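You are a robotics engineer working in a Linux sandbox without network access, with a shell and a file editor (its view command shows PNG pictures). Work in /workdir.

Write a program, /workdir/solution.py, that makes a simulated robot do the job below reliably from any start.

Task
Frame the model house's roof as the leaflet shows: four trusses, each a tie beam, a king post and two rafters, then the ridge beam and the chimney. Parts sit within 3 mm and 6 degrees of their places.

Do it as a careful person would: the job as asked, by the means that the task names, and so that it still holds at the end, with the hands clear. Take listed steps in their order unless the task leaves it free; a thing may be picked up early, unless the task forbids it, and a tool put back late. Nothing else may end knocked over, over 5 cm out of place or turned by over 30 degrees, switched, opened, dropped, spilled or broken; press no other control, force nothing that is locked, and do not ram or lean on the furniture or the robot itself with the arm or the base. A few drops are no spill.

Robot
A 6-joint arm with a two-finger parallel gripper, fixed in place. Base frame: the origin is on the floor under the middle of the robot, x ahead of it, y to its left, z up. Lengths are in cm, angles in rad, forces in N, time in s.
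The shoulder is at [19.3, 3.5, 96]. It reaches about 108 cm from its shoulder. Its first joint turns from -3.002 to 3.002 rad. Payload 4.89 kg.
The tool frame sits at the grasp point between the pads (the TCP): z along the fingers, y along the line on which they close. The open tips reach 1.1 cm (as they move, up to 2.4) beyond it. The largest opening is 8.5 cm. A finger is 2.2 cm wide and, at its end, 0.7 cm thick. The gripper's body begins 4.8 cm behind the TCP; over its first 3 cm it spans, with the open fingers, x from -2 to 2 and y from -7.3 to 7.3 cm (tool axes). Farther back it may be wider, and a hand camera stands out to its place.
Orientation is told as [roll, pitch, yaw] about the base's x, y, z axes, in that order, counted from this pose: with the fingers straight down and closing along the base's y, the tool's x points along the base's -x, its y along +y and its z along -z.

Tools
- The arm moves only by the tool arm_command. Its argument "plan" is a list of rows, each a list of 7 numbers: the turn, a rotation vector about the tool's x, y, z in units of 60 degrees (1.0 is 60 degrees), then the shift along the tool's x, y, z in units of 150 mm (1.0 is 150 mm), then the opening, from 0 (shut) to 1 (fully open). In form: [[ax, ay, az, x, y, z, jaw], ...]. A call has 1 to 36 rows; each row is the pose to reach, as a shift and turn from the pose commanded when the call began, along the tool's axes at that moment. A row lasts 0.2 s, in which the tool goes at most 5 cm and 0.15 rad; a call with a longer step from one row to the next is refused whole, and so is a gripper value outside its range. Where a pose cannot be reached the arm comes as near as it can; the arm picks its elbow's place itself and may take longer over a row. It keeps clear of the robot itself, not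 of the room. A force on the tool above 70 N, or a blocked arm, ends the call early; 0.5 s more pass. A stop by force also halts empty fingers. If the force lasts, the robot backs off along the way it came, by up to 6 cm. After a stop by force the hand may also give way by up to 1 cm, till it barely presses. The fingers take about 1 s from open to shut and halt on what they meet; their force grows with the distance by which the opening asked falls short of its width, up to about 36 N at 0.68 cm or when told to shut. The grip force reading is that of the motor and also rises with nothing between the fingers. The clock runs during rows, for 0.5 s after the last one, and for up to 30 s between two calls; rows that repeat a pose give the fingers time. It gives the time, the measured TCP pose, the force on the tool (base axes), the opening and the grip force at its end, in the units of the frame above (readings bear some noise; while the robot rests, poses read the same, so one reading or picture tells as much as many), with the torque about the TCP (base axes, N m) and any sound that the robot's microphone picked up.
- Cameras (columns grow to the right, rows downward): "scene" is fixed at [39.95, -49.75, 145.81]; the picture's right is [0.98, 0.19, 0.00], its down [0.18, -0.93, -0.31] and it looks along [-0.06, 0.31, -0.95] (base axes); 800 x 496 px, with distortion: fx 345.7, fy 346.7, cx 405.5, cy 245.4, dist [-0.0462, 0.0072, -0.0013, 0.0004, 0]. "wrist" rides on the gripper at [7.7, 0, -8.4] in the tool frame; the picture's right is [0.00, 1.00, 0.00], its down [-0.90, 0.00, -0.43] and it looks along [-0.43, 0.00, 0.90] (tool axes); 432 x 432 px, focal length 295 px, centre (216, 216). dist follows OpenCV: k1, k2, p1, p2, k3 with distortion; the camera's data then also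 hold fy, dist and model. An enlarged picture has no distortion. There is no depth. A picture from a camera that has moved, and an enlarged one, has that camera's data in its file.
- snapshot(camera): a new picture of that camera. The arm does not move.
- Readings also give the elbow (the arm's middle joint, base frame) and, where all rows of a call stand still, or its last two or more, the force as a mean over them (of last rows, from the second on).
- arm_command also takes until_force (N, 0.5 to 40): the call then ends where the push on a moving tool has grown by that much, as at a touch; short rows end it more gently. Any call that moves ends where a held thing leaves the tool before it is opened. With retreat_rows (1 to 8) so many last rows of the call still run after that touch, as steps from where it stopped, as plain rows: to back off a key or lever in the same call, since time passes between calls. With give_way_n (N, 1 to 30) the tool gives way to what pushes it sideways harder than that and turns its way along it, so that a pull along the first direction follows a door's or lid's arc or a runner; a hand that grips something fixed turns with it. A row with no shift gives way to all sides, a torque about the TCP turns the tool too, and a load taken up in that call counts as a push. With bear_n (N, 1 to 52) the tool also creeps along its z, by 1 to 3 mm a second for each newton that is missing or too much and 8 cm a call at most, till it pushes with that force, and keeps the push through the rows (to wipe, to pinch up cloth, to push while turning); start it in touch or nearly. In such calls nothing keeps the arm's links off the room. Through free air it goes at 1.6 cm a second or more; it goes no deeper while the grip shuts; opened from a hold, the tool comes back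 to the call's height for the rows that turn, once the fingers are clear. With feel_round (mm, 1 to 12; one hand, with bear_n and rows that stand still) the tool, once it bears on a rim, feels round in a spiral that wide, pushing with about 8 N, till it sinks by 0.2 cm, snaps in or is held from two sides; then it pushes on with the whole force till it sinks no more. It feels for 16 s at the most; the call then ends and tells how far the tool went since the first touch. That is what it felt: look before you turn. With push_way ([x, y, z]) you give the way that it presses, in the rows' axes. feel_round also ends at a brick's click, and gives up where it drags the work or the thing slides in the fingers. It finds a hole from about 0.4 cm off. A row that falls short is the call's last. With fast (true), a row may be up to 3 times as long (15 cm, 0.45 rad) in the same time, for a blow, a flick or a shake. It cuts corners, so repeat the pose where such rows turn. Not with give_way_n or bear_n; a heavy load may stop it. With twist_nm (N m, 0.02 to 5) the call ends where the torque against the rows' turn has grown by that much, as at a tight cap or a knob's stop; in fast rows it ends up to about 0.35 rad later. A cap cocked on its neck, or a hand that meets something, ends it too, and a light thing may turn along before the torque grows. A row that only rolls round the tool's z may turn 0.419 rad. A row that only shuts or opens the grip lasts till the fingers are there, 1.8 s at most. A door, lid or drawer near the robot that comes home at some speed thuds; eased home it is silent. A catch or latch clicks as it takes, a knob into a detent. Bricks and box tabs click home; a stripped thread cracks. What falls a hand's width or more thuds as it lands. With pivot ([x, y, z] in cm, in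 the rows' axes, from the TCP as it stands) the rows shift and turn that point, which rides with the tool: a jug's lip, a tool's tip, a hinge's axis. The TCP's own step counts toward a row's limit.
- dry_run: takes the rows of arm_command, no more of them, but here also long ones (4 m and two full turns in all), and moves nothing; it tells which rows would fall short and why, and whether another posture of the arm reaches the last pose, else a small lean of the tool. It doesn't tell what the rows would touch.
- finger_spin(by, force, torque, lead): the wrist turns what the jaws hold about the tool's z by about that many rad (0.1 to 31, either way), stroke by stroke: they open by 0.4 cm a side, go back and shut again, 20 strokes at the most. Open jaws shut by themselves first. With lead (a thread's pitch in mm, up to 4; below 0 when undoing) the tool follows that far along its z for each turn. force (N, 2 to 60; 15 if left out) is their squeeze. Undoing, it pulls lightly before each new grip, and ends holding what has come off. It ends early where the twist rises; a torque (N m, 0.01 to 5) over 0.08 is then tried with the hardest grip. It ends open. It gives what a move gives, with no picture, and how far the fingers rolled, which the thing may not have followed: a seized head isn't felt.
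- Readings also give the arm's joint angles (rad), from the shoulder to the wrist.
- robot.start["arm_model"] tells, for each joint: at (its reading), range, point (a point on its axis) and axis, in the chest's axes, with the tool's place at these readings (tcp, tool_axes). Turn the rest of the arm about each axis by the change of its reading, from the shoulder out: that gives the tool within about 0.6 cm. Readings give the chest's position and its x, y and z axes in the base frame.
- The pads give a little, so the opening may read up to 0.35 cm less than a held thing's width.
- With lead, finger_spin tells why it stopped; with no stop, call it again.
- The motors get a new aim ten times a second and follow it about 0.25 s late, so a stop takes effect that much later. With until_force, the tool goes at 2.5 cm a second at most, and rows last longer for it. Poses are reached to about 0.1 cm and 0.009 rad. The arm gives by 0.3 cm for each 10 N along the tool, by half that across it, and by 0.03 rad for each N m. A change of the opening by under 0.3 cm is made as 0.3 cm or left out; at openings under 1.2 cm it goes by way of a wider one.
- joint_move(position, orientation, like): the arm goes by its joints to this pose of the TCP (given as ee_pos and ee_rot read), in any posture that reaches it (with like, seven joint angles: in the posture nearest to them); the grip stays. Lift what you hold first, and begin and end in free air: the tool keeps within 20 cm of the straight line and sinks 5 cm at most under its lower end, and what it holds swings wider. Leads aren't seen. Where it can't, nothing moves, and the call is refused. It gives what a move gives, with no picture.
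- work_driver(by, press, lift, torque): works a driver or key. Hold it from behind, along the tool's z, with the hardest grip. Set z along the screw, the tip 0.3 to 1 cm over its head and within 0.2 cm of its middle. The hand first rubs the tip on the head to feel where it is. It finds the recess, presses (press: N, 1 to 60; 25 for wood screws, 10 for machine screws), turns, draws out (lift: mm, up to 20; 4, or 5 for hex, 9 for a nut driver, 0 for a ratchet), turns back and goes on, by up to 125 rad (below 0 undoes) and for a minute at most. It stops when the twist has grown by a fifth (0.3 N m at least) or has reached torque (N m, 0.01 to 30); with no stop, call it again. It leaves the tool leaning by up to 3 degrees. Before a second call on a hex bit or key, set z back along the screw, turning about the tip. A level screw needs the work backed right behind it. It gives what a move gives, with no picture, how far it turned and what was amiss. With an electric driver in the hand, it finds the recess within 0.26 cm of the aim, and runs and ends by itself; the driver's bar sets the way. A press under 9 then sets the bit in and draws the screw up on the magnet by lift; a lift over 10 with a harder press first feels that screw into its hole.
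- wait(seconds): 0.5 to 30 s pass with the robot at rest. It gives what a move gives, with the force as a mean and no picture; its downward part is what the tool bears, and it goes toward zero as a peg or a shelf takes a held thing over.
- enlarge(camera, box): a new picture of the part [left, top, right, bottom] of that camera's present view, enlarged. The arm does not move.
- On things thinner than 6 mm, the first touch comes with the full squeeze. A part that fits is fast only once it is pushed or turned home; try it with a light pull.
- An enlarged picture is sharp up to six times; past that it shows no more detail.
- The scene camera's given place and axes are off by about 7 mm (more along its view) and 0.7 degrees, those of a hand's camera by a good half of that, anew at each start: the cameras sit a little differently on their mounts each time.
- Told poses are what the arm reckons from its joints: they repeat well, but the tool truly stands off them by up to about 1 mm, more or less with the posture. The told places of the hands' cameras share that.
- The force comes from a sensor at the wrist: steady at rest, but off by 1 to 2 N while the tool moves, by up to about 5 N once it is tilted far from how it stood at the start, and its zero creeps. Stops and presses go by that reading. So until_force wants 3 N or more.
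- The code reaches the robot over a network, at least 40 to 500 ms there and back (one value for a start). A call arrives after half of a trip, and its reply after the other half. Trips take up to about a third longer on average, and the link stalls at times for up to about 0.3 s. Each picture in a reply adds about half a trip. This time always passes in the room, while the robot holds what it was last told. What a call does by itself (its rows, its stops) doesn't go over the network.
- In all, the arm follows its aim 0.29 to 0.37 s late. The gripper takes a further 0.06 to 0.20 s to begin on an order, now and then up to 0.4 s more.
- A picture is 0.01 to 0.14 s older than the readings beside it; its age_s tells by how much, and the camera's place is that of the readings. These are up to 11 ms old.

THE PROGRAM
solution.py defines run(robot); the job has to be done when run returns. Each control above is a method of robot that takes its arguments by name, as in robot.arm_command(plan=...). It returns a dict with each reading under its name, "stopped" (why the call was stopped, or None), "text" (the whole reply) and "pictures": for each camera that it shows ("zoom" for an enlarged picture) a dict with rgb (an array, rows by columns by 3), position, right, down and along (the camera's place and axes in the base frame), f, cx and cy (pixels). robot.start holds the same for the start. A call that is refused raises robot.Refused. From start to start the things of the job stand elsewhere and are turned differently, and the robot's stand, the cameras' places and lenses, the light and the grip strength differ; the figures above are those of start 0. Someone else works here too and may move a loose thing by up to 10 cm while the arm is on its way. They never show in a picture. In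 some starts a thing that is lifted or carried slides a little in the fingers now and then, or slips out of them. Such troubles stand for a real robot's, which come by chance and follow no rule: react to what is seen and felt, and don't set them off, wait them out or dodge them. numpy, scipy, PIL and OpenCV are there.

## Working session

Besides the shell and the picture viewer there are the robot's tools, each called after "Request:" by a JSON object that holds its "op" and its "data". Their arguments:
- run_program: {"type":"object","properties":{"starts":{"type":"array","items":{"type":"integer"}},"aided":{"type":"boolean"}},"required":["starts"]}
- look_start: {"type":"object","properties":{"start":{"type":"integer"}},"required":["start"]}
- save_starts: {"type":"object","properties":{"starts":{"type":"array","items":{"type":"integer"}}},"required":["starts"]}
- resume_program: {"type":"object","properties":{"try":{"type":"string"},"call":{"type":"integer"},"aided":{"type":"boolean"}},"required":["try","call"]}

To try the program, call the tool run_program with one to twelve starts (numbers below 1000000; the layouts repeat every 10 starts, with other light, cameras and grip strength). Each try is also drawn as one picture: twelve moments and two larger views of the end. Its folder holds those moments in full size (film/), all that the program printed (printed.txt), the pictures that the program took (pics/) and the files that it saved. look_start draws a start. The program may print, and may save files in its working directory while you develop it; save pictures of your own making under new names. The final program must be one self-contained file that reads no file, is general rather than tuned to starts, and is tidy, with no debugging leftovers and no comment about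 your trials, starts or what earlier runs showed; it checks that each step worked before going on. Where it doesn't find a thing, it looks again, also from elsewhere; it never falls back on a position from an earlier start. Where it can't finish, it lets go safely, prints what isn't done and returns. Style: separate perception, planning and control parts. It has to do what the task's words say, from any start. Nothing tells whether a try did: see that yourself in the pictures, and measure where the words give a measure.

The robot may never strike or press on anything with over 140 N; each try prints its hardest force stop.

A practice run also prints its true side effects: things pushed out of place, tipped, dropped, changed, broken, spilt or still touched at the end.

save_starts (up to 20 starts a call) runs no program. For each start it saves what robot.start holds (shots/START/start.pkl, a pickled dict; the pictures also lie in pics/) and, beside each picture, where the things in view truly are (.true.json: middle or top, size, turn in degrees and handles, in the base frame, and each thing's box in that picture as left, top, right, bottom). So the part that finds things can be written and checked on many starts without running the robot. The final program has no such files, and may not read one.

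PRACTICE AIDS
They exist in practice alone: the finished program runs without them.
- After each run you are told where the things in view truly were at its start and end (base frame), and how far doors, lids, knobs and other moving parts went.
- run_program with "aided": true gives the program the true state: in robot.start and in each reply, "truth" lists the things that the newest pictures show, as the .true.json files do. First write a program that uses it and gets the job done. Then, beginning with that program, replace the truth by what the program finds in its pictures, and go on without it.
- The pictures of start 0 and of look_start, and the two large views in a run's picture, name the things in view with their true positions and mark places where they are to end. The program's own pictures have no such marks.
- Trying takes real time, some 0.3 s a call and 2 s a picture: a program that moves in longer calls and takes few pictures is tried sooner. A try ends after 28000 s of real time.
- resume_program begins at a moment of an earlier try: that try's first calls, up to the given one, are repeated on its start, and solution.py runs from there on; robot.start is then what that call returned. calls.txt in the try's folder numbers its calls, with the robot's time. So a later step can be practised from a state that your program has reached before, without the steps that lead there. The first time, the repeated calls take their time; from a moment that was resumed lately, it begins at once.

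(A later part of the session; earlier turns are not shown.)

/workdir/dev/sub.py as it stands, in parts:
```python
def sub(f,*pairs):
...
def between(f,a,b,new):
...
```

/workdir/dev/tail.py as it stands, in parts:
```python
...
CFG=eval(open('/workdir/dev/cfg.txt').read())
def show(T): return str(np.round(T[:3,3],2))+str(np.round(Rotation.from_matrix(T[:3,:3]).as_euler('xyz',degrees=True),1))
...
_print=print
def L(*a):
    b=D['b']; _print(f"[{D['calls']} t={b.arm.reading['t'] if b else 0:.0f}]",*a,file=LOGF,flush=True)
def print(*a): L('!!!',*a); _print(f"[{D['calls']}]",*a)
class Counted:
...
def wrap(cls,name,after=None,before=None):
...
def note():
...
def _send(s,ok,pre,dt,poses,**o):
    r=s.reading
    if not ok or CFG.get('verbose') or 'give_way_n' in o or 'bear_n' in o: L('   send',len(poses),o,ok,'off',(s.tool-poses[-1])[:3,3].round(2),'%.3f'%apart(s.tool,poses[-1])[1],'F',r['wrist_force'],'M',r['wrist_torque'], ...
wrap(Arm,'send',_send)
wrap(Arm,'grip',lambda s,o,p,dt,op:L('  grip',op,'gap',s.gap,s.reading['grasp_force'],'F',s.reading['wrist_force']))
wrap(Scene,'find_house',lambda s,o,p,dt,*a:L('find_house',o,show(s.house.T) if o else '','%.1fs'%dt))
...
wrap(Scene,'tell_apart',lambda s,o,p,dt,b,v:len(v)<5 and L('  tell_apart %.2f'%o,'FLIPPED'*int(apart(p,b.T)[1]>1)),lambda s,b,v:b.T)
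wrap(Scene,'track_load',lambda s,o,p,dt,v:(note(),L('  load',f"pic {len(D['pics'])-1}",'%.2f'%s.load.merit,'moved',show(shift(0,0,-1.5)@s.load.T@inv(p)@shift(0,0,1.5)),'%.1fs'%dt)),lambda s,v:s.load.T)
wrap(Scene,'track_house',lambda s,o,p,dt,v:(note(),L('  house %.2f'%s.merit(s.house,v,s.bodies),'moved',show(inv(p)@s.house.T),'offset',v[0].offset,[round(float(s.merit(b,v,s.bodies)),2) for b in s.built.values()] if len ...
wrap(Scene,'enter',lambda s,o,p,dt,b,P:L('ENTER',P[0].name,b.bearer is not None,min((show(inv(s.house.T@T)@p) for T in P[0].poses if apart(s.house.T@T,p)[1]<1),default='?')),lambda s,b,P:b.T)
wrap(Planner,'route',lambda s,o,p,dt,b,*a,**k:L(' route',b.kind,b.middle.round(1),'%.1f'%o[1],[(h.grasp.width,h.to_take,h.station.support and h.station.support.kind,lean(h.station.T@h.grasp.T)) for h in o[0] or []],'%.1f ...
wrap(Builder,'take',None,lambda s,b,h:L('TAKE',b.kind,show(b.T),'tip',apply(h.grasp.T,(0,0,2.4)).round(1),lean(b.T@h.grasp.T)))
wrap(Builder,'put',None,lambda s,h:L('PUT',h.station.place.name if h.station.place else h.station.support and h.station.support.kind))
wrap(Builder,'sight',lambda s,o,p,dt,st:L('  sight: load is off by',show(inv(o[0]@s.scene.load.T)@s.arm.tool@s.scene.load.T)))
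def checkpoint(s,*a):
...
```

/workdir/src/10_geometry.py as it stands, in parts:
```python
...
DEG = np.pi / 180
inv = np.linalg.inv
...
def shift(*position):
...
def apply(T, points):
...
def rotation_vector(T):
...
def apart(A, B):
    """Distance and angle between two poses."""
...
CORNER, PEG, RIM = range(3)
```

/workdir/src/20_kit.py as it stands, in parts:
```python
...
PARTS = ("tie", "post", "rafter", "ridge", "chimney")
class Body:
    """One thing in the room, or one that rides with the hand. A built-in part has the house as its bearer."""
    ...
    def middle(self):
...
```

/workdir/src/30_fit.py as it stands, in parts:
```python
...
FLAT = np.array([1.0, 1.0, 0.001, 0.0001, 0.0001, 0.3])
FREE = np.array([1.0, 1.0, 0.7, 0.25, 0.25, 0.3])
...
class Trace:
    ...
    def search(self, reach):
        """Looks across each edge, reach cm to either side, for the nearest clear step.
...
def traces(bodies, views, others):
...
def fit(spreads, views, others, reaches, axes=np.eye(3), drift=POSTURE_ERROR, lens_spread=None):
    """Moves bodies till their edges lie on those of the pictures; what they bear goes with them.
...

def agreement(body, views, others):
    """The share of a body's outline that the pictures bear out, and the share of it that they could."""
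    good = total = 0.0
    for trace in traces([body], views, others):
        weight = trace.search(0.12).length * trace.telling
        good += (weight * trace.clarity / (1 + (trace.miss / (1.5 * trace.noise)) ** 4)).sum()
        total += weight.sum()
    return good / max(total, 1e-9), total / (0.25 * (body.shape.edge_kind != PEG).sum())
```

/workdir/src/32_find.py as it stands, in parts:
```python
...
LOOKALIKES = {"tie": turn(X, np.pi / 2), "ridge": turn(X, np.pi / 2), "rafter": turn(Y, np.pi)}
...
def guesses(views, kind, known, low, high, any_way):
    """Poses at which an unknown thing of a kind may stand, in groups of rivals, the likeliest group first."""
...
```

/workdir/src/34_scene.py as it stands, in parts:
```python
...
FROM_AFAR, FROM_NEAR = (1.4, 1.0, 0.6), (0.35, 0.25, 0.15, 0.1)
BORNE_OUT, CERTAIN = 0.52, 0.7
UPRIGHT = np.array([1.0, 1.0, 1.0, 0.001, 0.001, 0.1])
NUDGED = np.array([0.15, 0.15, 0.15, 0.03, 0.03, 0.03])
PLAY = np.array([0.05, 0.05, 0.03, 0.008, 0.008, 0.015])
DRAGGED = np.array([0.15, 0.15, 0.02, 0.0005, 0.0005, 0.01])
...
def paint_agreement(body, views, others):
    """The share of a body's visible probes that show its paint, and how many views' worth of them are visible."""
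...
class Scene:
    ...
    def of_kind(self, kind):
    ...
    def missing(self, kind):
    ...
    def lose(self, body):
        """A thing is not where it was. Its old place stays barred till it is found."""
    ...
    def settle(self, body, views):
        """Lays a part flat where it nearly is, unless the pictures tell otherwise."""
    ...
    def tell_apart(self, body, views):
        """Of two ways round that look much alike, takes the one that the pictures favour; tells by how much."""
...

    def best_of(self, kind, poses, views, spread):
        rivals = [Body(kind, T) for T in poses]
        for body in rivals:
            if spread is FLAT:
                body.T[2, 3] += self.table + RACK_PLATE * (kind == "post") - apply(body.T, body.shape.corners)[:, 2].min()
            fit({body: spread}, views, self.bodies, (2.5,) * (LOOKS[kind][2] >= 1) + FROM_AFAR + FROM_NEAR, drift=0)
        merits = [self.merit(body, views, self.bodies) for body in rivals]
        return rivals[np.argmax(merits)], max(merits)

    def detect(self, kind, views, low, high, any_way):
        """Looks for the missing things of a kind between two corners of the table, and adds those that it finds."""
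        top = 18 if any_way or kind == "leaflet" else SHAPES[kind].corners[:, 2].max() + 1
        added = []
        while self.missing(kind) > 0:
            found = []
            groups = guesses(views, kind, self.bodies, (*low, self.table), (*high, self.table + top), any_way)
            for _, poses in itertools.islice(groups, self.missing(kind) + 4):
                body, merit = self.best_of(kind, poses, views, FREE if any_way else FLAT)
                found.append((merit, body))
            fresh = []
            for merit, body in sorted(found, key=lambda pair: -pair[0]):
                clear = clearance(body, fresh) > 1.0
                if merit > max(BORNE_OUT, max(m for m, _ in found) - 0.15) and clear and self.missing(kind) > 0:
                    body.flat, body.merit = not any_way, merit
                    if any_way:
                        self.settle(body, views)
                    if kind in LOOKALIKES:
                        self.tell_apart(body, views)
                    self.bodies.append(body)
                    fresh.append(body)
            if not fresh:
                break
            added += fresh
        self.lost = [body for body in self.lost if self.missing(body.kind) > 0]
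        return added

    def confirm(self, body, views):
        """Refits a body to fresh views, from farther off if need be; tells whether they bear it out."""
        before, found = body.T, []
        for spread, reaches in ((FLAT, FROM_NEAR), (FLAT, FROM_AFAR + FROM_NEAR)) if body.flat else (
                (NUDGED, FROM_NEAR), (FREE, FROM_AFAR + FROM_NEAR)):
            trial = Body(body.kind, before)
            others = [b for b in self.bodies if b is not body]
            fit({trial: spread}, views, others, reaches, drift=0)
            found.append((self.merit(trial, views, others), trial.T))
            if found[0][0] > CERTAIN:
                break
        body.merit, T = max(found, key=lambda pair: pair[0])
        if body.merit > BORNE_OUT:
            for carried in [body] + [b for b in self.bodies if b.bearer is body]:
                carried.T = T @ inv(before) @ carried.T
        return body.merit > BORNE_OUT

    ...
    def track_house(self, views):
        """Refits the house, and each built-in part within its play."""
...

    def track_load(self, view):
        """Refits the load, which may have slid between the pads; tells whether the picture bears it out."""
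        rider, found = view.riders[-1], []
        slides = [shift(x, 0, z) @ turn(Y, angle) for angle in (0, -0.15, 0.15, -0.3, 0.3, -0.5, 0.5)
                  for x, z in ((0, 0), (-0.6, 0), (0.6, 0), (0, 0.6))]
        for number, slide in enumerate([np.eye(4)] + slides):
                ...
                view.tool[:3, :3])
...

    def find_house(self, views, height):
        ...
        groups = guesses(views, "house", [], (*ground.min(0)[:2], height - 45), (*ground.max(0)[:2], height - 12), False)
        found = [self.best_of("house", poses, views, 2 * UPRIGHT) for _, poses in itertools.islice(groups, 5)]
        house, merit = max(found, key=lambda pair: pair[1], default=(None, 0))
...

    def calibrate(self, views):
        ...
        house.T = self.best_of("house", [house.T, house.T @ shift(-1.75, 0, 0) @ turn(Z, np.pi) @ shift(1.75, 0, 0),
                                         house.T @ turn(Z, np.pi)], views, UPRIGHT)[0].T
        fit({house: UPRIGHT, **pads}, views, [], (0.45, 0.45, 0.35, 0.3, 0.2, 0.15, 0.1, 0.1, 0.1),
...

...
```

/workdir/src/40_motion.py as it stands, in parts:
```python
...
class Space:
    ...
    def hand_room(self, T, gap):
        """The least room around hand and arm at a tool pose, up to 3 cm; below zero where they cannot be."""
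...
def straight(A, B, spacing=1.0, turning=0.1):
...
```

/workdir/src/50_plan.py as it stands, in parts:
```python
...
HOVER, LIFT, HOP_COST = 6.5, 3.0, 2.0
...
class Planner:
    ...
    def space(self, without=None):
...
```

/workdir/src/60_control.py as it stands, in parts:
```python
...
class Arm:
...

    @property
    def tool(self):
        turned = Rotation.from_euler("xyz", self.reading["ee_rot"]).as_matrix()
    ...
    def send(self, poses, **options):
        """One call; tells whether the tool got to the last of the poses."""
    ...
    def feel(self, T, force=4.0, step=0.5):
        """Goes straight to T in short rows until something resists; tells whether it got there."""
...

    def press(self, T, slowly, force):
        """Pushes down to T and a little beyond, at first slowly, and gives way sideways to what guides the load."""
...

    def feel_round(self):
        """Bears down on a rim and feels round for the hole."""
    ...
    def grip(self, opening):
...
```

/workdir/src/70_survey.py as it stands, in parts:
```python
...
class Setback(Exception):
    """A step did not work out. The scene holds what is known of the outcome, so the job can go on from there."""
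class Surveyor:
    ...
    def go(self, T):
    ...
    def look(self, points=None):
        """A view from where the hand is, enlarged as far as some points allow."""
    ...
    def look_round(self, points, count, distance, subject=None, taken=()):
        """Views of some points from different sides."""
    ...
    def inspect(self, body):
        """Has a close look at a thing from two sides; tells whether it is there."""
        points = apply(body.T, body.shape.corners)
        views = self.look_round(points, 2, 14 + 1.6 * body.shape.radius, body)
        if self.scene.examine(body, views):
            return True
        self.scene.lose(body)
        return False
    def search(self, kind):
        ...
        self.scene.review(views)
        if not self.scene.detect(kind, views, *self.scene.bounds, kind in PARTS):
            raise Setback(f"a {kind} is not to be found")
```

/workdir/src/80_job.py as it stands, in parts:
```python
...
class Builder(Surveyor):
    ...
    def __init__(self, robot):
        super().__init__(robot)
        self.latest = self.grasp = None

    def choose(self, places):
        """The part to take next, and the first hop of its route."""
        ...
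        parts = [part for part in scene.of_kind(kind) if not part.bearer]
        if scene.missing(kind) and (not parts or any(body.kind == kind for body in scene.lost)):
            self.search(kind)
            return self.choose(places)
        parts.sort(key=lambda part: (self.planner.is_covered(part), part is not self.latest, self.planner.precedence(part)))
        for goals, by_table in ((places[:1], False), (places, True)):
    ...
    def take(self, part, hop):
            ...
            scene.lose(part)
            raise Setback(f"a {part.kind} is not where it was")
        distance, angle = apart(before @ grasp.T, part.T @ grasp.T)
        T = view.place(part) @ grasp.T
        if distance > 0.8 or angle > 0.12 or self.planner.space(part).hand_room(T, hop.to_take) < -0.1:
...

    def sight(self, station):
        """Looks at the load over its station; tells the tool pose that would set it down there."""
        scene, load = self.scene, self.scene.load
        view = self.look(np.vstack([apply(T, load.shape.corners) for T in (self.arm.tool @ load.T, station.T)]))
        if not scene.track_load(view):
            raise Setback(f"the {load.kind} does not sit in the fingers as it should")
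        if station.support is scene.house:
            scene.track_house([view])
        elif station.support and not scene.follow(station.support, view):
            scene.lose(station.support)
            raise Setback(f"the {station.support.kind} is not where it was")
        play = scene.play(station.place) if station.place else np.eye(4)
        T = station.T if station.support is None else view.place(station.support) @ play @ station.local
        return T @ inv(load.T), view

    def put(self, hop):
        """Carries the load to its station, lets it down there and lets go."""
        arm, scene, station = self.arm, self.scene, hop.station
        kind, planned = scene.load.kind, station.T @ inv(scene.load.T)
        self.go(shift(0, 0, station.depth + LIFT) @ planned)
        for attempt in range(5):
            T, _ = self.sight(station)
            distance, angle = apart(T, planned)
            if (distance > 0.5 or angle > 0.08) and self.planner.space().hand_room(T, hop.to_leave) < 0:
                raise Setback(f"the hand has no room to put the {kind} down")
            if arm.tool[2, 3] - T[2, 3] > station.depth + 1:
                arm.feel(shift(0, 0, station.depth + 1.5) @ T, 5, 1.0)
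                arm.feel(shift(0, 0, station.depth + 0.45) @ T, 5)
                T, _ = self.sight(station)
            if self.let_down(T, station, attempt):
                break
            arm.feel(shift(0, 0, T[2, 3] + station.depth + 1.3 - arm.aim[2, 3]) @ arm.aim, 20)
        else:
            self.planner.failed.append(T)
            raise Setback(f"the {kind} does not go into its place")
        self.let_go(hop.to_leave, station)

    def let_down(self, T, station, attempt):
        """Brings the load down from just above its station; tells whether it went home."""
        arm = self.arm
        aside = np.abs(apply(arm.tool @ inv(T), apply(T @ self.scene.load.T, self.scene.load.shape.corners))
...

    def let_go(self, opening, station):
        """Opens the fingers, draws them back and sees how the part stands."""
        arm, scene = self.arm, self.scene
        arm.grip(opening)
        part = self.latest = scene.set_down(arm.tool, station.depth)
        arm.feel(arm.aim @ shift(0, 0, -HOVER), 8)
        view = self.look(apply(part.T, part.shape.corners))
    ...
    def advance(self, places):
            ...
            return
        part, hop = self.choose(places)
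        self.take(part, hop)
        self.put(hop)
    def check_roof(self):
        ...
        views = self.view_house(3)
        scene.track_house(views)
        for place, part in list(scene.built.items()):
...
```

View /workdir/v/a.png

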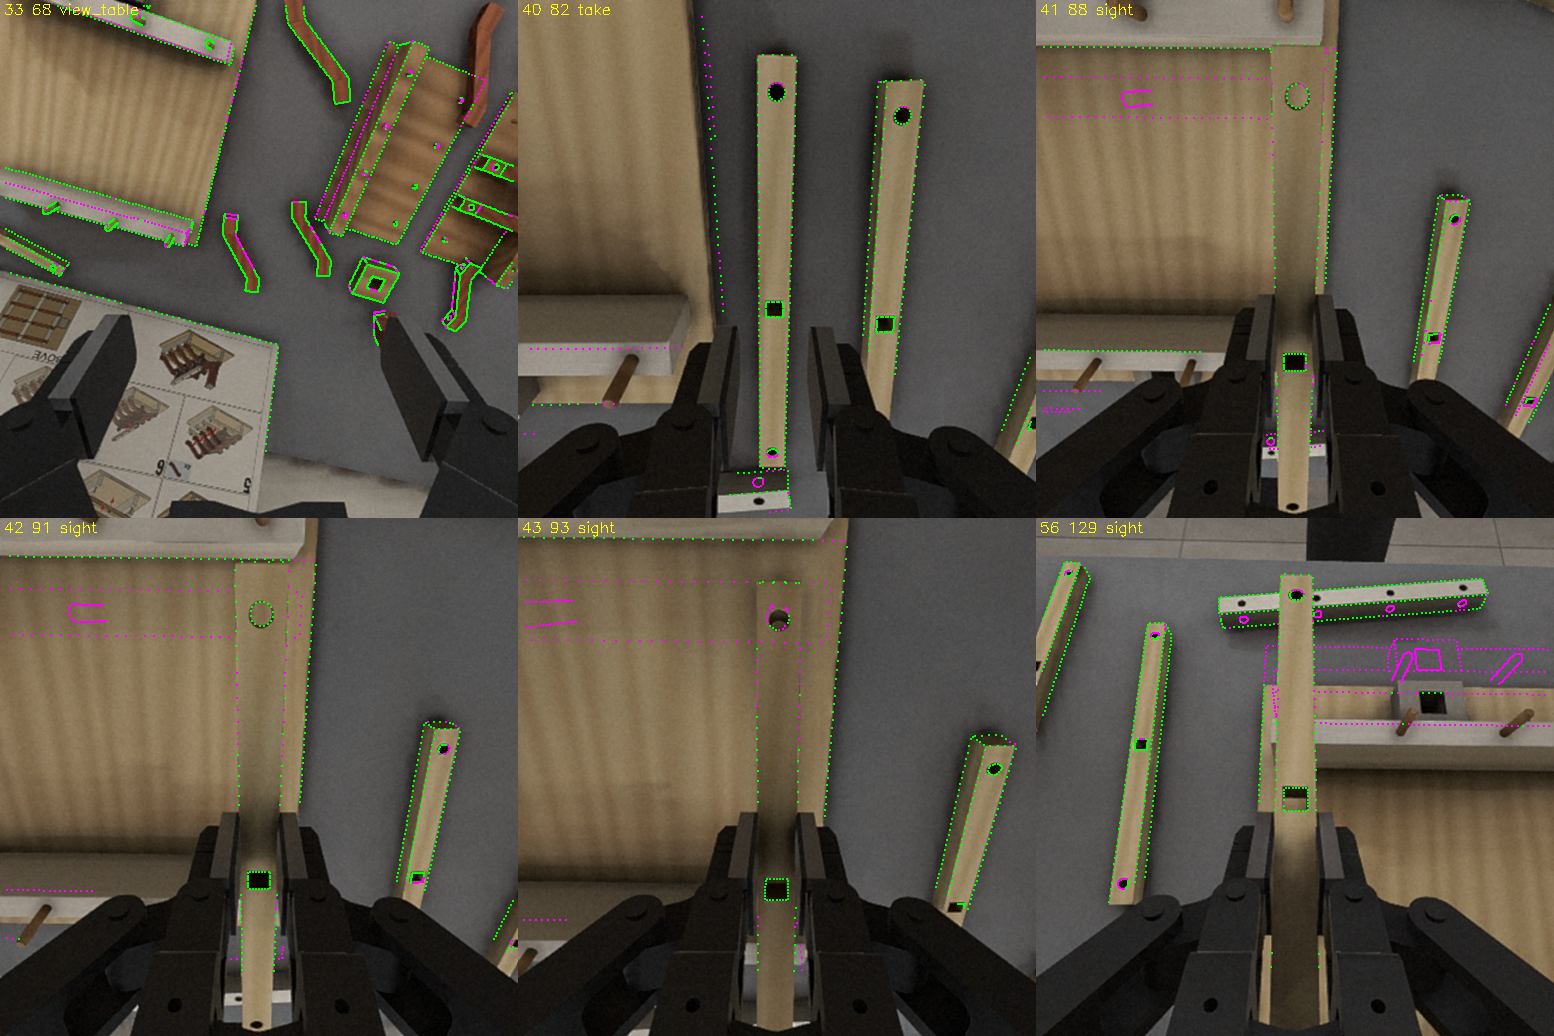

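```bash
cd /workdir; export OMP_NUM_THREADS=1 OPENBLAS_NUM_THREADS=1; cat > /tmp/e.py <<'EOF'
exec(open('/workdir/dev/sub.py').read())
between('src/30_fit.py',"def agreement(",None,'''def agreement(body, views, others):
    """The share of a body's outline that the pictures bear out, and the share of it that they could."""
    good, total = np.sum([np.zeros((2, 3))] + [trace.tally() for trace in traces([body], views, others)], axis=(0, 2))
    return good / max(total, 1e-9), total / (0.25 * (body.shape.edge_kind != PEG).sum())
''')
sub('src/30_fit.py',("""    @property
    def noise(self):""","""    def tally(self):
        \"\"\"For each kind of edge, how much of it the picture bears out, and how much of it there is.\"\"\"
        weight = self.search(0.12).length * self.telling
        good = weight * self.clarity / (1 + (self.miss / (1.5 * self.noise)) ** 4)
        return np.array([np.bincount(self.body.shape.edge_kind[self.which], amount, 3) for amount in (good, weight)])

    @property
    def noise(self):"""))
between('src/34_scene.py',"    def confirm(self","    def track_load(self",'''    def move(self, body, T):
        motion = T @ inv(body.T)
        for carried in [body] + [b for b in self.bodies if b.bearer is body]:
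            carried.T = motion @ carried.T

    def confirm(self, body, views):
        """Refits a body to fresh views, from farther off if need be; tells whether they bear it out."""
        others, found = [b for b in self.bodies if b is not body], []
        for spread, reaches in ((FLAT, FROM_NEAR), (FLAT, FROM_AFAR + FROM_NEAR)) if body.flat else (
                (NUDGED, FROM_NEAR), (FREE, FROM_AFAR + FROM_NEAR)):
            trial = Body(body.kind, body.T)
            fit({trial: spread}, views, others, reaches, drift=0)
            found.append((self.merit(trial, views, others), trial.T))
            if found[0][0] > CERTAIN:
                break
        body.merit, T = max(found, key=lambda pair: pair[0])
        if body.merit > BORNE_OUT:
            self.move(body, T)
        return body.merit > BORNE_OUT

    def relocate(self, body, views, radius):
        """Searches afresh around a body, and moves it to any pose that the views bear out better."""
        others, any_way = [b for b in self.bodies if b is not body and b.bearer is not body], body.kind in PARTS
        low, high = (*(body.middle[:2] - radius), self.table), (*(body.middle[:2] + radius), self.table + 18)
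        for _, poses in itertools.islice(guesses(views, body.kind, others or [body], low, high, any_way), 3):
            rival, merit = self.best_of(body.kind, poses, views, FREE if any_way else FLAT, others)
            if merit > max(body.merit + 0.03, BORNE_OUT) and np.abs(rival.middle - body.middle).max() < radius - body.shape.radius / 2:
                self.move(body, rival.T)
                body.merit = merit

    def examine(self, body, views):
        """Refits a body to close views from several sides; tells whether they bear it out."""
        body.flat = body.kind not in PARTS
        self.confirm(body, views)
        if body.merit < CERTAIN:
            self.relocate(body, views, body.shape.radius + (10 if body is self.house else 3))
        if body.merit < BORNE_OUT:
            return False
        if body.kind in PARTS:
            fit({body: FREE}, views, self.bodies, FROM_NEAR, drift=0)
            self.settle(body, views)
        if body.kind in LOOKALIKES and not body.bearer:
            self.tell_apart(body, views)
        body.examined, body.views = True, views
        return True

    def follow(self, body, view):
        """Refits a body to one fresh view, and to the last ones too if it has not moved since."""
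        before = body.T
        if not self.confirm(body, [view]):
            return False
        distance, angle = apart(before @ shift(body.shape.centre), body.T @ shift(body.shape.centre))
        if distance > 0.5 or angle > 0.1:
            body.views, body.examined = [], False
        if body.kind in ("tie", "ridge") and not body.examined:
            self.tell_apart(body, [view])
        if body.views and not body.flat:
            fit({body: NUDGED}, body.views + [view], self.bodies, FROM_NEAR[1:])
        body.views = body.views[-2:] + [view]
        return True

    def review(self, views):
        """Follows up the loose things that fresh views do not show where they were."""
        for body in [b for b in self.bodies if not b.bearer and b is not self.house]:
            paint, seen = paint_agreement(body, views, self.bodies)
            if seen > 0.7 and paint < 0.4 and not self.confirm(body, views):
                self.lose(body)

    def track(self, support, views):
        """Refits a support, and each part built into it within its play.

        Tells the share of the outlines, or of the pegs and holes if that is less, that the views bear out.
        """
        parts = self.built.items() if support is self.house else ()
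        for place, part in parts:
            part.T = support.T @ place.T
        spreads = {support: DRAGGED, **{part: PLAY for _, part in parts}}
        fit(spreads, views, self.bodies, FROM_NEAR)
        good, total = sum([trace.tally() for trace in traces(spreads, views, self.bodies)], np.zeros((2, 3)))
        return min((good.sum() + 10) / (total.sum() + 10), (good[1:].sum() + 5) / (total[1:].sum() + 5))

''')
sub('src/34_scene.py',("def best_of(self, kind, poses, views, spread):","def best_of(self, kind, poses, views, spread, others):"),
("""fit({body: spread}, views, self.bodies, (2.5,)""","""fit({body: spread}, views, others, (2.5,)"""),
("merits = [self.merit(body, views, self.bodies) for body in rivals]","merits = [self.merit(body, views, others) for body in rivals]"),
("FREE if any_way else FLAT)\n                found","FREE if any_way else FLAT, self.bodies)\n                found"),
("2 * UPRIGHT)","2 * UPRIGHT, [])"),("views, UPRIGHT)[0].T","views, UPRIGHT, [])[0].T"))
between('src/60_control.py',"    def press(self","    def feel_round",'''    def press(self, T, force, step):
        """Pushes straight to T; tells whether it got there, and by how much the torque about the pads' axis grew."""
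        before = np.array(self.reading["wrist_torque"])
        arrived = self.feel(T, force, step)
        return arrived, abs((self.reading["wrist_torque"] - before) @ T[:3, 1])

''')
between('src/80_job.py',"    def sight(self","    def let_go(self",'''    def sight(self, station):
        """Looks at the load over its station; tells the tool pose that would set it down there."""
        scene, load, support = self.scene, self.scene.load, station.support
        view = self.look(np.vstack([apply(T, load.shape.corners) for T in (self.arm.tool @ load.T, station.T)]))
        if not scene.track_load(view):
            raise Setback(f"the {load.kind} does not sit in the fingers as it should")
        if support is None:
            return station.T @ inv(load.T)
        if scene.track(support, [view]) < (0.25 if support is self.rechecked else 0.5):
            self.rise(station.depth + 1)
            self.rechecked = support
            self.inspect(support)
            raise Setback(f"the {support.kind} may have moved")
        play = scene.play(station.place) if station.place else np.eye(4)
        return view.place(support) @ play @ station.local @ inv(load.T)

    def rise(self, height):
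        return self.arm.feel(shift(0, 0, height) @ self.arm.aim, 20)

    def misfit(self, T):
        """How far the load's corners are, at most, from where they would be with the tool at T."""
        corners = apply(self.scene.load.T, self.scene.load.shape.corners)
        return np.abs(apply(self.arm.tool, corners) - apply(T, corners)).max(0)

    def put(self, hop):
        """Carries the load to its station, lets it down there and lets go."""
        arm, station = self.arm, hop.station
        kind, planned = self.scene.load.kind, station.T @ inv(self.scene.load.T)
        self.go(shift(0, 0, station.depth + LIFT) @ planned)
        for attempt in range(5):
            T = self.sight(station)
            distance, angle = apart(T, planned)
            if (distance > 0.5 or angle > 0.08) and self.planner.space().hand_room(T, hop.to_leave) < 0:
                raise Setback(f"the hand has no room to put the {kind} down")
            poses = straight(arm.aim, shift(0, 0, station.depth + 1.3) @ T, 0.8, 0.04)
            arm.send(poses + straight(poses[-1], shift(0, 0, station.depth + 0.5) @ T, 0.4), until_force=5)
            if self.let_down(self.sight(station) if station.support else T, station, attempt):
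                self.let_go(hop.to_leave, station)
                return
            self.rise(T[2, 3] + station.depth + 1.3 - arm.aim[2, 3])
        self.planner.failed.append(T)
        raise Setback(f"the {kind} does not go into its place")

    def let_down(self, T, station, attempt):
        """Brings the load down from just above its station; tells whether it went home."""
        arm, force = self.arm, 12 if station.place else 5
        if station.support:
            if self.misfit(T)[:2].max() > 0.06:
                arm.feel(shift(0, 0, station.depth + 0.2) @ T, 5, 0.2)
            entered, twist = arm.press(shift(0, 0, station.depth - 0.45) @ T, force, 0.14)
            if not entered and attempt >= 2 and arm.tool[2, 3] - T[2, 3] > station.depth - 0.3:
                arm.feel_round()
            elif not entered or twist > 0.2:
                return False
        arm.press(shift(0, 0, -0.2) @ T, force, 0.25)
        return self.misfit(self.sight(station)).max() < (0.25 if station.place else 0.6)

''')
sub('src/80_job.py',("self.latest = self.grasp = None","self.latest = self.grasp = self.rechecked = None"),
("scene.track_house(views)","scene.track(scene.house, views)"),
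("""        arm.grip(opening)
        part =""","""        arm.grip(opening)
        self.rechecked = None
        part ="""),
("""            raise Setback(f"a {part.kind} is not where it was")
        distance""","""            raise Setback(f"a {part.kind} is not where it was")
        scene.review([view])
        distance"""),
("""        if scene.missing(kind) and (not parts or any(body.kind == kind for body in scene.lost)):
            self.search(kind)
            return self.choose(places)
""",""),
("""        part, hop = self.choose(places)
""","""        kind = places[0].kind
        if self.scene.lost or all(part.bearer for part in self.scene.of_kind(kind)):
            self.search(self.scene.lost[0].kind if self.scene.lost else kind)
            return
        part, hop = self.choose(places)
"""))
sub('src/70_survey.py',("""        views = self.look_round(points, 2, 14 + 1.6 * body.shape.radius, body)
        if self.scene.examine(body, views):
            return True
""","""        views = self.look_round(points, 2 + (body is self.scene.house), 14 + 1.6 * body.shape.radius, body)
        if self.scene.examine(body, views) or body is self.scene.house:
            return True
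"""),
("""        if not self.scene.detect(kind, views, *self.scene.bounds, kind in PARTS):
""","""        if not self.scene.detect(kind, views, *self.scene.bounds, kind in PARTS):
            self.scene.lost = [body for body in self.scene.lost if body.kind != kind]
"""))
sub('dev/tail.py',("""wrap(Scene,'track_house',lambda s,o,p,dt,v:(note(),L('  house %.2f'%s.merit(s.house,v,s.bodies),'moved',show(inv(p)@s.house.T),'offset',v[0].offset,[round(float(s.merit(b,v,s.bodies)),2) for b in s.built.values()] if len(v)>1 else '')),lambda s,v:s.house.T)""",
"""def _track(s,o,p,dt,b,v):
    note(); D['track']=f"{b.kind} {o:.2f} {(inv(p)@b.T)[:2,3].round(2)}"
    if len(v)>1: L('ROOF',D['track'],[round(float(s.merit(b,v,s.bodies)),2) for b in s.built.values()])
wrap(Scene,'track',_track,lambda s,b,v:b.T)"""),
("""(note(),L('  load',f"pic {len(D['pics'])-1}",'%.2f'%s.load.merit,'moved',show(shift(0,0,-1.5)@s.load.T@inv(p)@shift(0,0,1.5)),'%.1fs'%dt))""",
"""(note(),D.update(track='',load=f"pic {len(D['pics'])-1} load {s.load.merit:.2f} slid {(shift(0,0,-1.5)@s.load.T@inv(p)@shift(0,0,1.5))[[0,2],3].round(2)} {rotation_vector(s.load.T@inv(p))[1]/DEG:.1f}"))"""),
("L('  sight: load is off by',show(inv(o[0]@s.scene.load.T)@s.arm.tool@s.scene.load.T))","L('  sight',D['load'],D['track'],'off',show(inv(s.scene.house.T)@s.arm.tool@s.scene.load.T@inv(inv(s.scene.house.T)@o@s.scene.load.T))[:0],(inv(s.scene.house.T)[:3,:3]@(apply(s.arm.tool,s.scene.load.middle)-apply(o,s.scene.load.middle))).round(2),(inv(s.scene.house.T)[:3,:3]@rotation_vector(s.arm.tool@inv(o))/DEG).round(1))"),
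("if not ok or CFG.get('verbose') or 'give_way_n' in o or 'bear_n' in o: L('   send',len(poses),o,ok,","if not ok and sys._getframe(5).f_code.co_name!='g' or CFG.get('verbose') or 'bear_n' in o: L('   send',len(poses),list(o.values()),ok,"),
("r['stopped'],[l for","(r['stopped'] or '')[:60],[l for"),
("wrap(Arm,'grip'","wrap(Arm,'press',lambda s,o,p,dt,T,*a:L('  press',o[0],'twist %.2f'%o[1],'dF',(s.reading['wrist_force']-p).round(1),'short',(s.tool-T)[:3,3].round(2)),lambda s,*a:np.array(s.reading['wrist_force']))\nwrap(Arm,'grip'"),
("h.grasp.width,h.to_take,","float(h.grasp.width),float(h.to_take),"),
("def print(*a): L('!!!',*a); _print(f\"[{D['calls']}]\",*a)","def print(*a): L('!!!',*a); _print(f\"[{D['calls']}]\",str(a[0])[:100])"))
EOF
python3 /tmp/e.py; echo "dict(upto=9,setbacks=5)" > dev/cfg.txt; dev/build.sh dev/tail.py
```

```text
2070 solution.py
```

Request:
{"op": "run_program", "data": {"starts": [12,20]}}

```text
start 12: the program ran to its end; ended at 445 s after 219 calls; force stops 0; side effects: none; picture: runs/018_start12/film.png
truly, at the start (base frame, cm): model house middle [46.4, 45.7, 77.8], turned 46.0 degrees; rafter middle [12.6, 59.6, 75.3], turned -141.0 degrees; rafter middle [42.9, 67.0, 74.7], turned -125.0 degrees; rafter middle [26.0, 51.2, 74.7], turned 74.0 degrees; rafter middle [34.4, 68.9, 74.7], turned 62.0 degrees; rafter middle [2.8, 62.8, 74.7], turned 142.0 degrees; rafter middle [10.8, 72.1, 77.2], turned -45.0 degrees; rafter middle [14.1, 75.5, 77.2], turned -45.0 degrees; rafter middle [20.2, 85.1, 75.0], turned 41.0 degrees; tie beam middle [53.4, 32.9, 74.7], turned 45.0 degrees; king post middle [59.6, 5.8, 79.5], turned -49.0 degrees; tie beam middle [69.1, 49.5, 74.7], turned 119.0 degrees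; king post middle [63.1, 8.9, 79.5], turned -49.0 degrees; tie beam middle [56.6, 28.6, 74.7], turned -132.0 degrees; king post middle [66.7, 12.0, 79.5], turned -49.0 degrees; tie beam middle [58.7, 17.9, 74.7], turned 43.0 degrees
truly, at the end (base frame, cm): model house middle [46.4, 45.7, 77.8], turned 46.0 degrees; rafter middle [50.2, 36.7, 83.2], turned -133.0 degrees; rafter middle [42.9, 67.0, 74.7], turned -125.0 degrees; rafter middle [26.0, 51.2, 74.7], turned 74.0 degrees; rafter middle [34.4, 68.9, 74.7], turned 62.0 degrees; rafter middle [2.8, 62.8, 74.7], turned 142.0 degrees; rafter middle [10.8, 72.1, 77.2], turned -45.0 degrees; rafter middle [14.1, 75.5, 77.2], turned -45.0 degrees; rafter middle [20.2, 85.1, 75.0], turned 41.0 degrees; tie beam middle [54.2, 40.8, 79.9], turned 46.0 degrees; king post middle [41.1, 53.2, 84.3], turned -134.0 degrees; tie beam middle [45.5, 49.0, 79.9], turned -134.0 degrees; king post middle [45.5, 49.0, 84.3], turned 46.0 degrees; tie beam middle [49.9, 44.9, 79.9], turned -134.0 degrees; king post middle [49.9, 44.9, 84.3], turned 47.0 degrees; tie beam middle [41.2, 53.2, 79.9], turned -134.0 degrees

start 20: the program ran to its end; ended at 403 s after 216 calls; force stops 0; side effects: none; picture: runs/018_start20/film.png
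truly, at the start (base frame, cm): model house middle [63.5, -10.0, 77.8], turned -90.0 degrees; rafter middle [73.6, 8.1, 75.2], turned 121.0 degrees; rafter middle [48.6, 12.3, 74.7], turned 59.0 degrees; rafter middle [63.4, 14.6, 77.2], turned 90.0 degrees; rafter middle [80.8, -12.9, 74.7], turned 27.0 degrees; rafter middle [45.3, 15.9, 74.7], turned -91.0 degrees; rafter middle [64.6, 31.2, 77.2], turned -49.0 degrees; rafter middle [48.9, 29.4, 75.3], turned 145.0 degrees; rafter middle [81.0, 37.6, 74.7], turned -26.0 degrees; tie beam middle [60.3, -35.2, 74.7], turned -3.0 degrees; king post middle [54.0, -51.3, 79.5], turned -100.0 degrees; tie beam middle [46.0, -35.7, 74.7], turned -88.0 degrees; king post middle [58.6, -52.2, 79.5], turned -100.0 degrees; tie beam middle [82.0, -42.0, 74.7], turned -85.0 degrees; king post middle [63.2, -53.0, 79.5], turned -100.0 degrees; tie beam middle [66.2, -42.3, 74.7], turned 3.0 degrees
truly, at the end (base frame, cm): model house middle [63.5, -10.0, 77.8], turned -90.0 degrees; rafter middle [54.5, -6.1, 83.2], turned 91.0 degrees; rafter middle [48.6, 12.3, 74.7], turned 59.0 degrees; rafter middle [63.4, 14.6, 77.2], turned 90.0 degrees; rafter middle [80.8, -12.9, 74.7], turned 27.0 degrees; rafter middle [45.3, 15.9, 74.7], turned -91.0 degrees; rafter middle [64.6, 31.2, 77.2], turned -49.0 degrees; rafter middle [48.9, 29.4, 75.3], turned 145.0 degrees; rafter middle [81.0, 37.6, 74.7], turned -26.0 degrees; tie beam middle [54.5, -11.7, 79.9], turned 90.0 degrees; king post middle [54.5, -11.7, 84.3], turned -91.0 degrees; tie beam middle [60.5, -11.7, 79.9], turned -90.0 degrees; king post middle [60.4, -11.7, 84.3], turned -90.0 degrees; tie beam middle [72.5, -11.7, 79.9], turned 90.0 degrees; king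 post middle [66.5, -11.7, 84.3], turned 90.0 degrees; tie beam middle [66.5, -11.7, 79.9], turned -90.0 degrees
```

```bash
cd /workdir; cut -c1-190 runs/018_start12/log.txt | sed -n '12,42p;100,175p'; echo "dict(setbacks=8)" > dev/cfg.txt
```

```text
[46 t=98]   examine pic 22 rack True 0.75 True [12.62 73.72 74.02][ -0.   0. 135.] moved [ 0.06 -0.05 -0.  ][-0.  0.  0.]
[46 t=98] --- checkpoint 46 built 0
[46 t=98]  route tie [53.4 32.9 74.7] 4.6 [(1.4, 2.2, 'house', 'lean 0 camz 0.00')] 2.9s
[46 t=98] TAKE tie [53.42 32.89 74.72][-0. -0. 45.] tip [1.7 0.  0. ] lean 0 camz 0.00
[48 t=107]   tell_apart 0.14 
[48 t=107]   follow pic 23 tie True 0.90 True [53.39 32.89 74.72][-0. -0. 45.] moved [-0.02  0.02 -0.  ][-0. -0.  0.]
[51 t=114]   grip 0 gap 1.41 28.9 F [-1.0, 0.0, 0.0]
[52 t=116] PUT tie beam 1
[54 t=118]   sight pic 24 load 0.91 slid [-0.04  0.01] -0.1 house 0.92 [-0.02 -0.01] off  [0.02 0.01 5.54] [ 0.4  0.2 -0.2]
[56 t=120]   sight pic 25 load 0.88 slid [-0.02  0.  ] 0.2 house 0.98 [-0.02  0.  ] off  [0.02 0.02 2.93] [ 0.1 -0.4 -0.2]
[57 t=123]   press True twist 0.01 dF [-0.5  0.6  0.3] short [-0.    0.02  0.03]
[58 t=126]   press True twist 0.19 dF [-0.2 -0.2  4.2] short [-0.02 -0.    0.2 ]
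[59 t=126]   sight pic 26 load 0.87 slid [ 0.01 -0.01] -0.1 house 0.91 [-0.    0.04] off  [-0.01 -0.03 -0.  ] [-0.2  0.2 -0.1]
[60 t=128]   grip 3.0 gap 3.0 0.0 F [-0.5, 0.5, 0.2]
[62 t=132]   follow pic 27 tie True 0.83 False [54.13 40.72 79.96][-0.1 -0.7 46.1] moved [ 0.05 -0.03  0.06][ 0.1 -0.8  0. ]
[62 t=132] ENTER tie beam 1 True [ 0.04 -0.05  0.05][-0.1 -0.6 -0.1]
[62 t=132] --- checkpoint 62 built 1
[62 t=132]  route tie [56.6 28.6 74.7] 3.9 [(1.4, 3.0, 'house', 'lean 0 camz 0.00')] 0.2s
[62 t=132] TAKE tie [56.62 28.62 74.72][-0. -0. 48.] tip [ 1.7  0.  -0.5] lean 0 camz 0.00
[64 t=134]   tell_apart 0.10 
[64 t=134]   follow pic 28 tie True 0.89 True [56.59 28.6  74.72][-0.  -0.  48.1] moved [-0.03 -0.    0.  ][-0.  -0.   0.1]
[67 t=140]   grip 0 gap 1.41 29.0 F [-0.9, -0.3, 0.1]
[68 t=142] PUT tie beam 2
[70 t=146]   sight pic 29 load 0.86 slid [-0.06 -0.  ] -0.2 house 0.84 [ 0.02 -0.06] off  [-0.08  0.07  5.56] [-0.2  0.1 -0.1]
[72 t=148]   sight pic 30 load 0.89 slid [-0.02  0.01] 0.1 house 0.88 [ 0.   -0.01] off  [-0.01  0.01  2.97] [-0.2  0.  -0.1]
[73 t=151]   press True twist 0.07 dF [-2.8 -1.9  2.5] short [-0.01 -0.    0.05]
[74 t=154]   press True twist 0.25 dF [1.4 1.  3. ] short [-0.   -0.    0.26]
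[75 t=154]   sight pic 31 load 0.88 slid [ 0.01 -0.01] -0.0 house 0.89 [0.01 0.03] off  [-0.   -0.04  0.01] [-0.1 -0.  -0. ]
[76 t=156]   grip 3.0 gap 3.0 0.1 F [-1.0, 0.6, -0.5]
[78 t=160]   follow pic 32 tie True 0.93 False [49.85 44.91 79.93][-0.1 -0.4 46.2] moved [0.06 0.   0.04][ 0.1 -0.3 -0. ]
[78 t=160] ENTER tie beam 2 True [ 0.06 -0.03  0.04][-0.1 -0.3 -0.1]
[152 t=321]   follow pic 55 post True 0.82 False [49.94 44.94 79.32][   0.2    0.9 -133.5] moved [-0.1   0.04 -0.08][-0.   0.7  0. ]
[152 t=321] ENTER king post 2 True [-0.11  0.05 -0.07][0.1 0.8 0.4]
[152 t=321] --- checkpoint 152 built 6
[152 t=321]  route post [63.2  9.  79.5] 3.7 [(1.48, 3.08, 'house', 'lean 0 camz 0.00')] 0.2s
[152 t=321] TAKE post [63.16  8.96 74.62][  0.   0. 131.] tip [ 0.  -0.   6.4] lean 0 camz 0.00
[154 t=328]   follow pic 56 post True 0.93 True [63.16  8.93 74.62][  0.    0.  131.1] moved [-0.02  0.02 -0.  ][ 0. -0.  0.]
[157 t=334]   grip 0 gap 1.47 28.8 F [-1.0, -0.2, -0.4]
[158 t=337] PUT king post 3
[160 t=343]   sight pic 57 load 0.99 slid [-0.03  0.01] -0.1 house 0.80 [-0.   -0.01] off  [0.09 0.05 4.12] [ 0.  -0.1 -0.4]
[162 t=345]   sight pic 58 load 0.97 slid [-0.01  0.01] 0.0 house 0.58 [-0.01  0.03] off  [ 0.04 -0.05  1.67] [-0.  -0.1  0.1]
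[164 t=349]   press True twist 0.09 dF [-0.2  0.1  0.2] short [-0.02  0.01 -0.03]
[165 t=350]   press True twist 0.02 dF [-0.6 -1.5  5.5] short [0.01 0.01 0.25]
[166 t=350]   sight pic 59 load 1.01 slid [-0.01  0.01] 0.0 house 0.97 [-0.  0.] off  [0.01 0.02 0.04] [-0.   0.1  0.1]
[167 t=353]   grip 3.08 gap 3.09 0.1 F [-0.9, -1.0, -0.7]
[169 t=356]   follow pic 60 post True 0.82 False [45.54 49.07 79.33][   0.3    0.1 -133.8] moved [-0.05  0.03 -0.08][ 0.3 -0.  -0.2]
[169 t=356] ENTER king post 3 True [-0.05  0.03 -0.05][ 0.3 -0.  -0.1]
[169 t=356] --- checkpoint 169 built 7
[169 t=356]  route post [59.6  5.9 79.5] 3.5 [(1.4, 3.0, 'house', 'lean 0 camz -0.00')] 0.1s
[169 t=356] TAKE post [59.61  5.9  74.62][ -0.    0.  130.9] tip [0.  0.  5.4] lean 0 camz 0.00
[171 t=361]   follow pic 61 post True 0.94 True [59.61  5.83 74.62][ -0.    0.  131.1] moved [-0.05  0.04  0.  ][-0.   0.   0.2]
[174 t=367]   grip 0 gap 1.41 28.6 F [-0.8, -0.2, 0.0]
[175 t=370] PUT king post 4
[177 t=376]   sight pic 62 load 0.95 slid [-0.08 -0.  ] 0.2 house 0.86 [ 0.04 -0.01] off  [0.04 0.06 4.05] [0.2 0.4 0.2]
[179 t=378]   sight pic 63 load 0.94 slid [-0.02  0.02] 0.2 house 0.91 [0.02 0.  ] off  [ 0.01 -0.07  1.61] [ 0.  -0.  -0.4]
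[181 t=382]   press True twist 0.13 dF [-1.6  0.2  0.9] short [-0.02  0.04 -0.03]
[182 t=383]   press True twist 0.30 dF [ 1.3 -0.7  5.9] short [-0.03  0.02  0.2 ]
[183 t=383]   sight pic 64 load 0.95 slid [-0.01  0.01] 0.2 house 0.86 [-0.02  0.01] off  [ 0.03  0.02 -0.01] [-0.   0.3  0.1]
[184 t=386]   grip 3.0 gap 3.0 0.0 F [0.3, 0.7, -0.7]
[186 t=389]   follow pic 65 post True 0.86 False [41.15 53.2  79.36][-0.   0.4 46.4] moved [-0.01 -0.03 -0.05][-0.   0.3 -0.1]
[186 t=389] ENTER king post 4 True [-0.01 -0.   -0.03][-0.   0.6 -0. ]
[192 t=398] ROOF house 0.78 [-0.02 -0.  ] [0.78, 0.8, 0.85, 0.79, 0.77, 0.76, 0.75, 0.74]
[192 t=398] --- checkpoint 192 built 8
[196 t=404]   tell_apart 0.40 
[196 t=404]   examine pic 70 rafter True 0.92 False [12.65 59.56 75.32][  89.8    6.5 -141.3] moved [-0.02  0.14  0.01][ 3.3 -0.4 -2.3]
[196 t=404]  route rafter [12.6 59.6 75.3] 6.7 [(1.35, 2.95, 'house', 'lean 74 camz -0.47')] 2.2s
[196 t=404] TAKE rafter [12.65 59.56 75.32][  89.8    6.5 -141.3] tip [-0.1  0.   0. ] lean 25 camz 0.41
[198 t=410]   follow pic 71 rafter True 0.95 False [12.67 59.57 75.23][  89.4    6.4 -141.2] moved [-0.01 -0.09 -0.01][-0.4  0.1  0.1]
[201 t=417]   grip 0 gap 1.36 28.8 F [0.0, -2.5, 0.0]
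[202 t=419] PUT rafter 1 on the chimney's side
[204 t=425]   sight pic 72 load 0.89 slid [-0.05  0.05] -0.2 house 0.66 [0.   0.03] off  [-0.01 -0.04  4.1 ] [-0.   0.4 -0.3]
[206 t=427]   sight pic 73 load 0.95 slid [0.   0.02] -0.3 house 0.84 [-0.03  0.03] off  [ 0.03 -0.01  1.59] [ 0.1  0.4 -0.5]
[208 t=431]   press False twist 0.07 dF [-0.8  0.6  2.6] short [ 0.08 -0.02  0.33]
[210 t=432]   sight pic 74 load 0.93 slid [0.02 0.01] -0.1 house 0.75 [ 0.02 -0.  ] off  [-0.08 -0.04  2.49] [ 0.2  0.2 -0.2]
[212 t=434]   sight pic 75 load 0.92 slid [ 0. -0.] -0.2 house 0.82 [-0.01 -0.01] off  [0.09 0.04 1.68] [ 0.3  0.3 -0.3]
[214 t=438]   press True twist 0.18 dF [-2.9  2.2  1. ] short [-0.12  0.03 -0.  ]
[215 t=439]   press True twist 0.11 dF [-0.4  1.7  7. ] short [-0.05  0.08  0.24]
[216 t=439]   sight pic 76 load 0.90 slid [ 0.12 -0.14] -2.2 house 0.83 [ 0.01 -0.05] off  [ 0.04 -0.    0.04] [ 1.5  0.4 -1.9]
[217 t=441]   grip 2.15 gap 2.12 0.0 F [0.1, 2.7, -1.8]
[219 t=445]   follow pic 77 rafter True 0.87 False [50.23 36.69 83.18][  -1.4    0.1 -135.1] moved [ 0.04 -0.03 -0.05][-0.   0.5  0.5]
[219 t=445] ENTER rafter 1 on the chimney's side True [ 0.02 -0.02  0.  ][-1.4  0.  -1.3]
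[219 t=445] --- checkpoint 219 built 9
[219 t=445] END cpu 48
```

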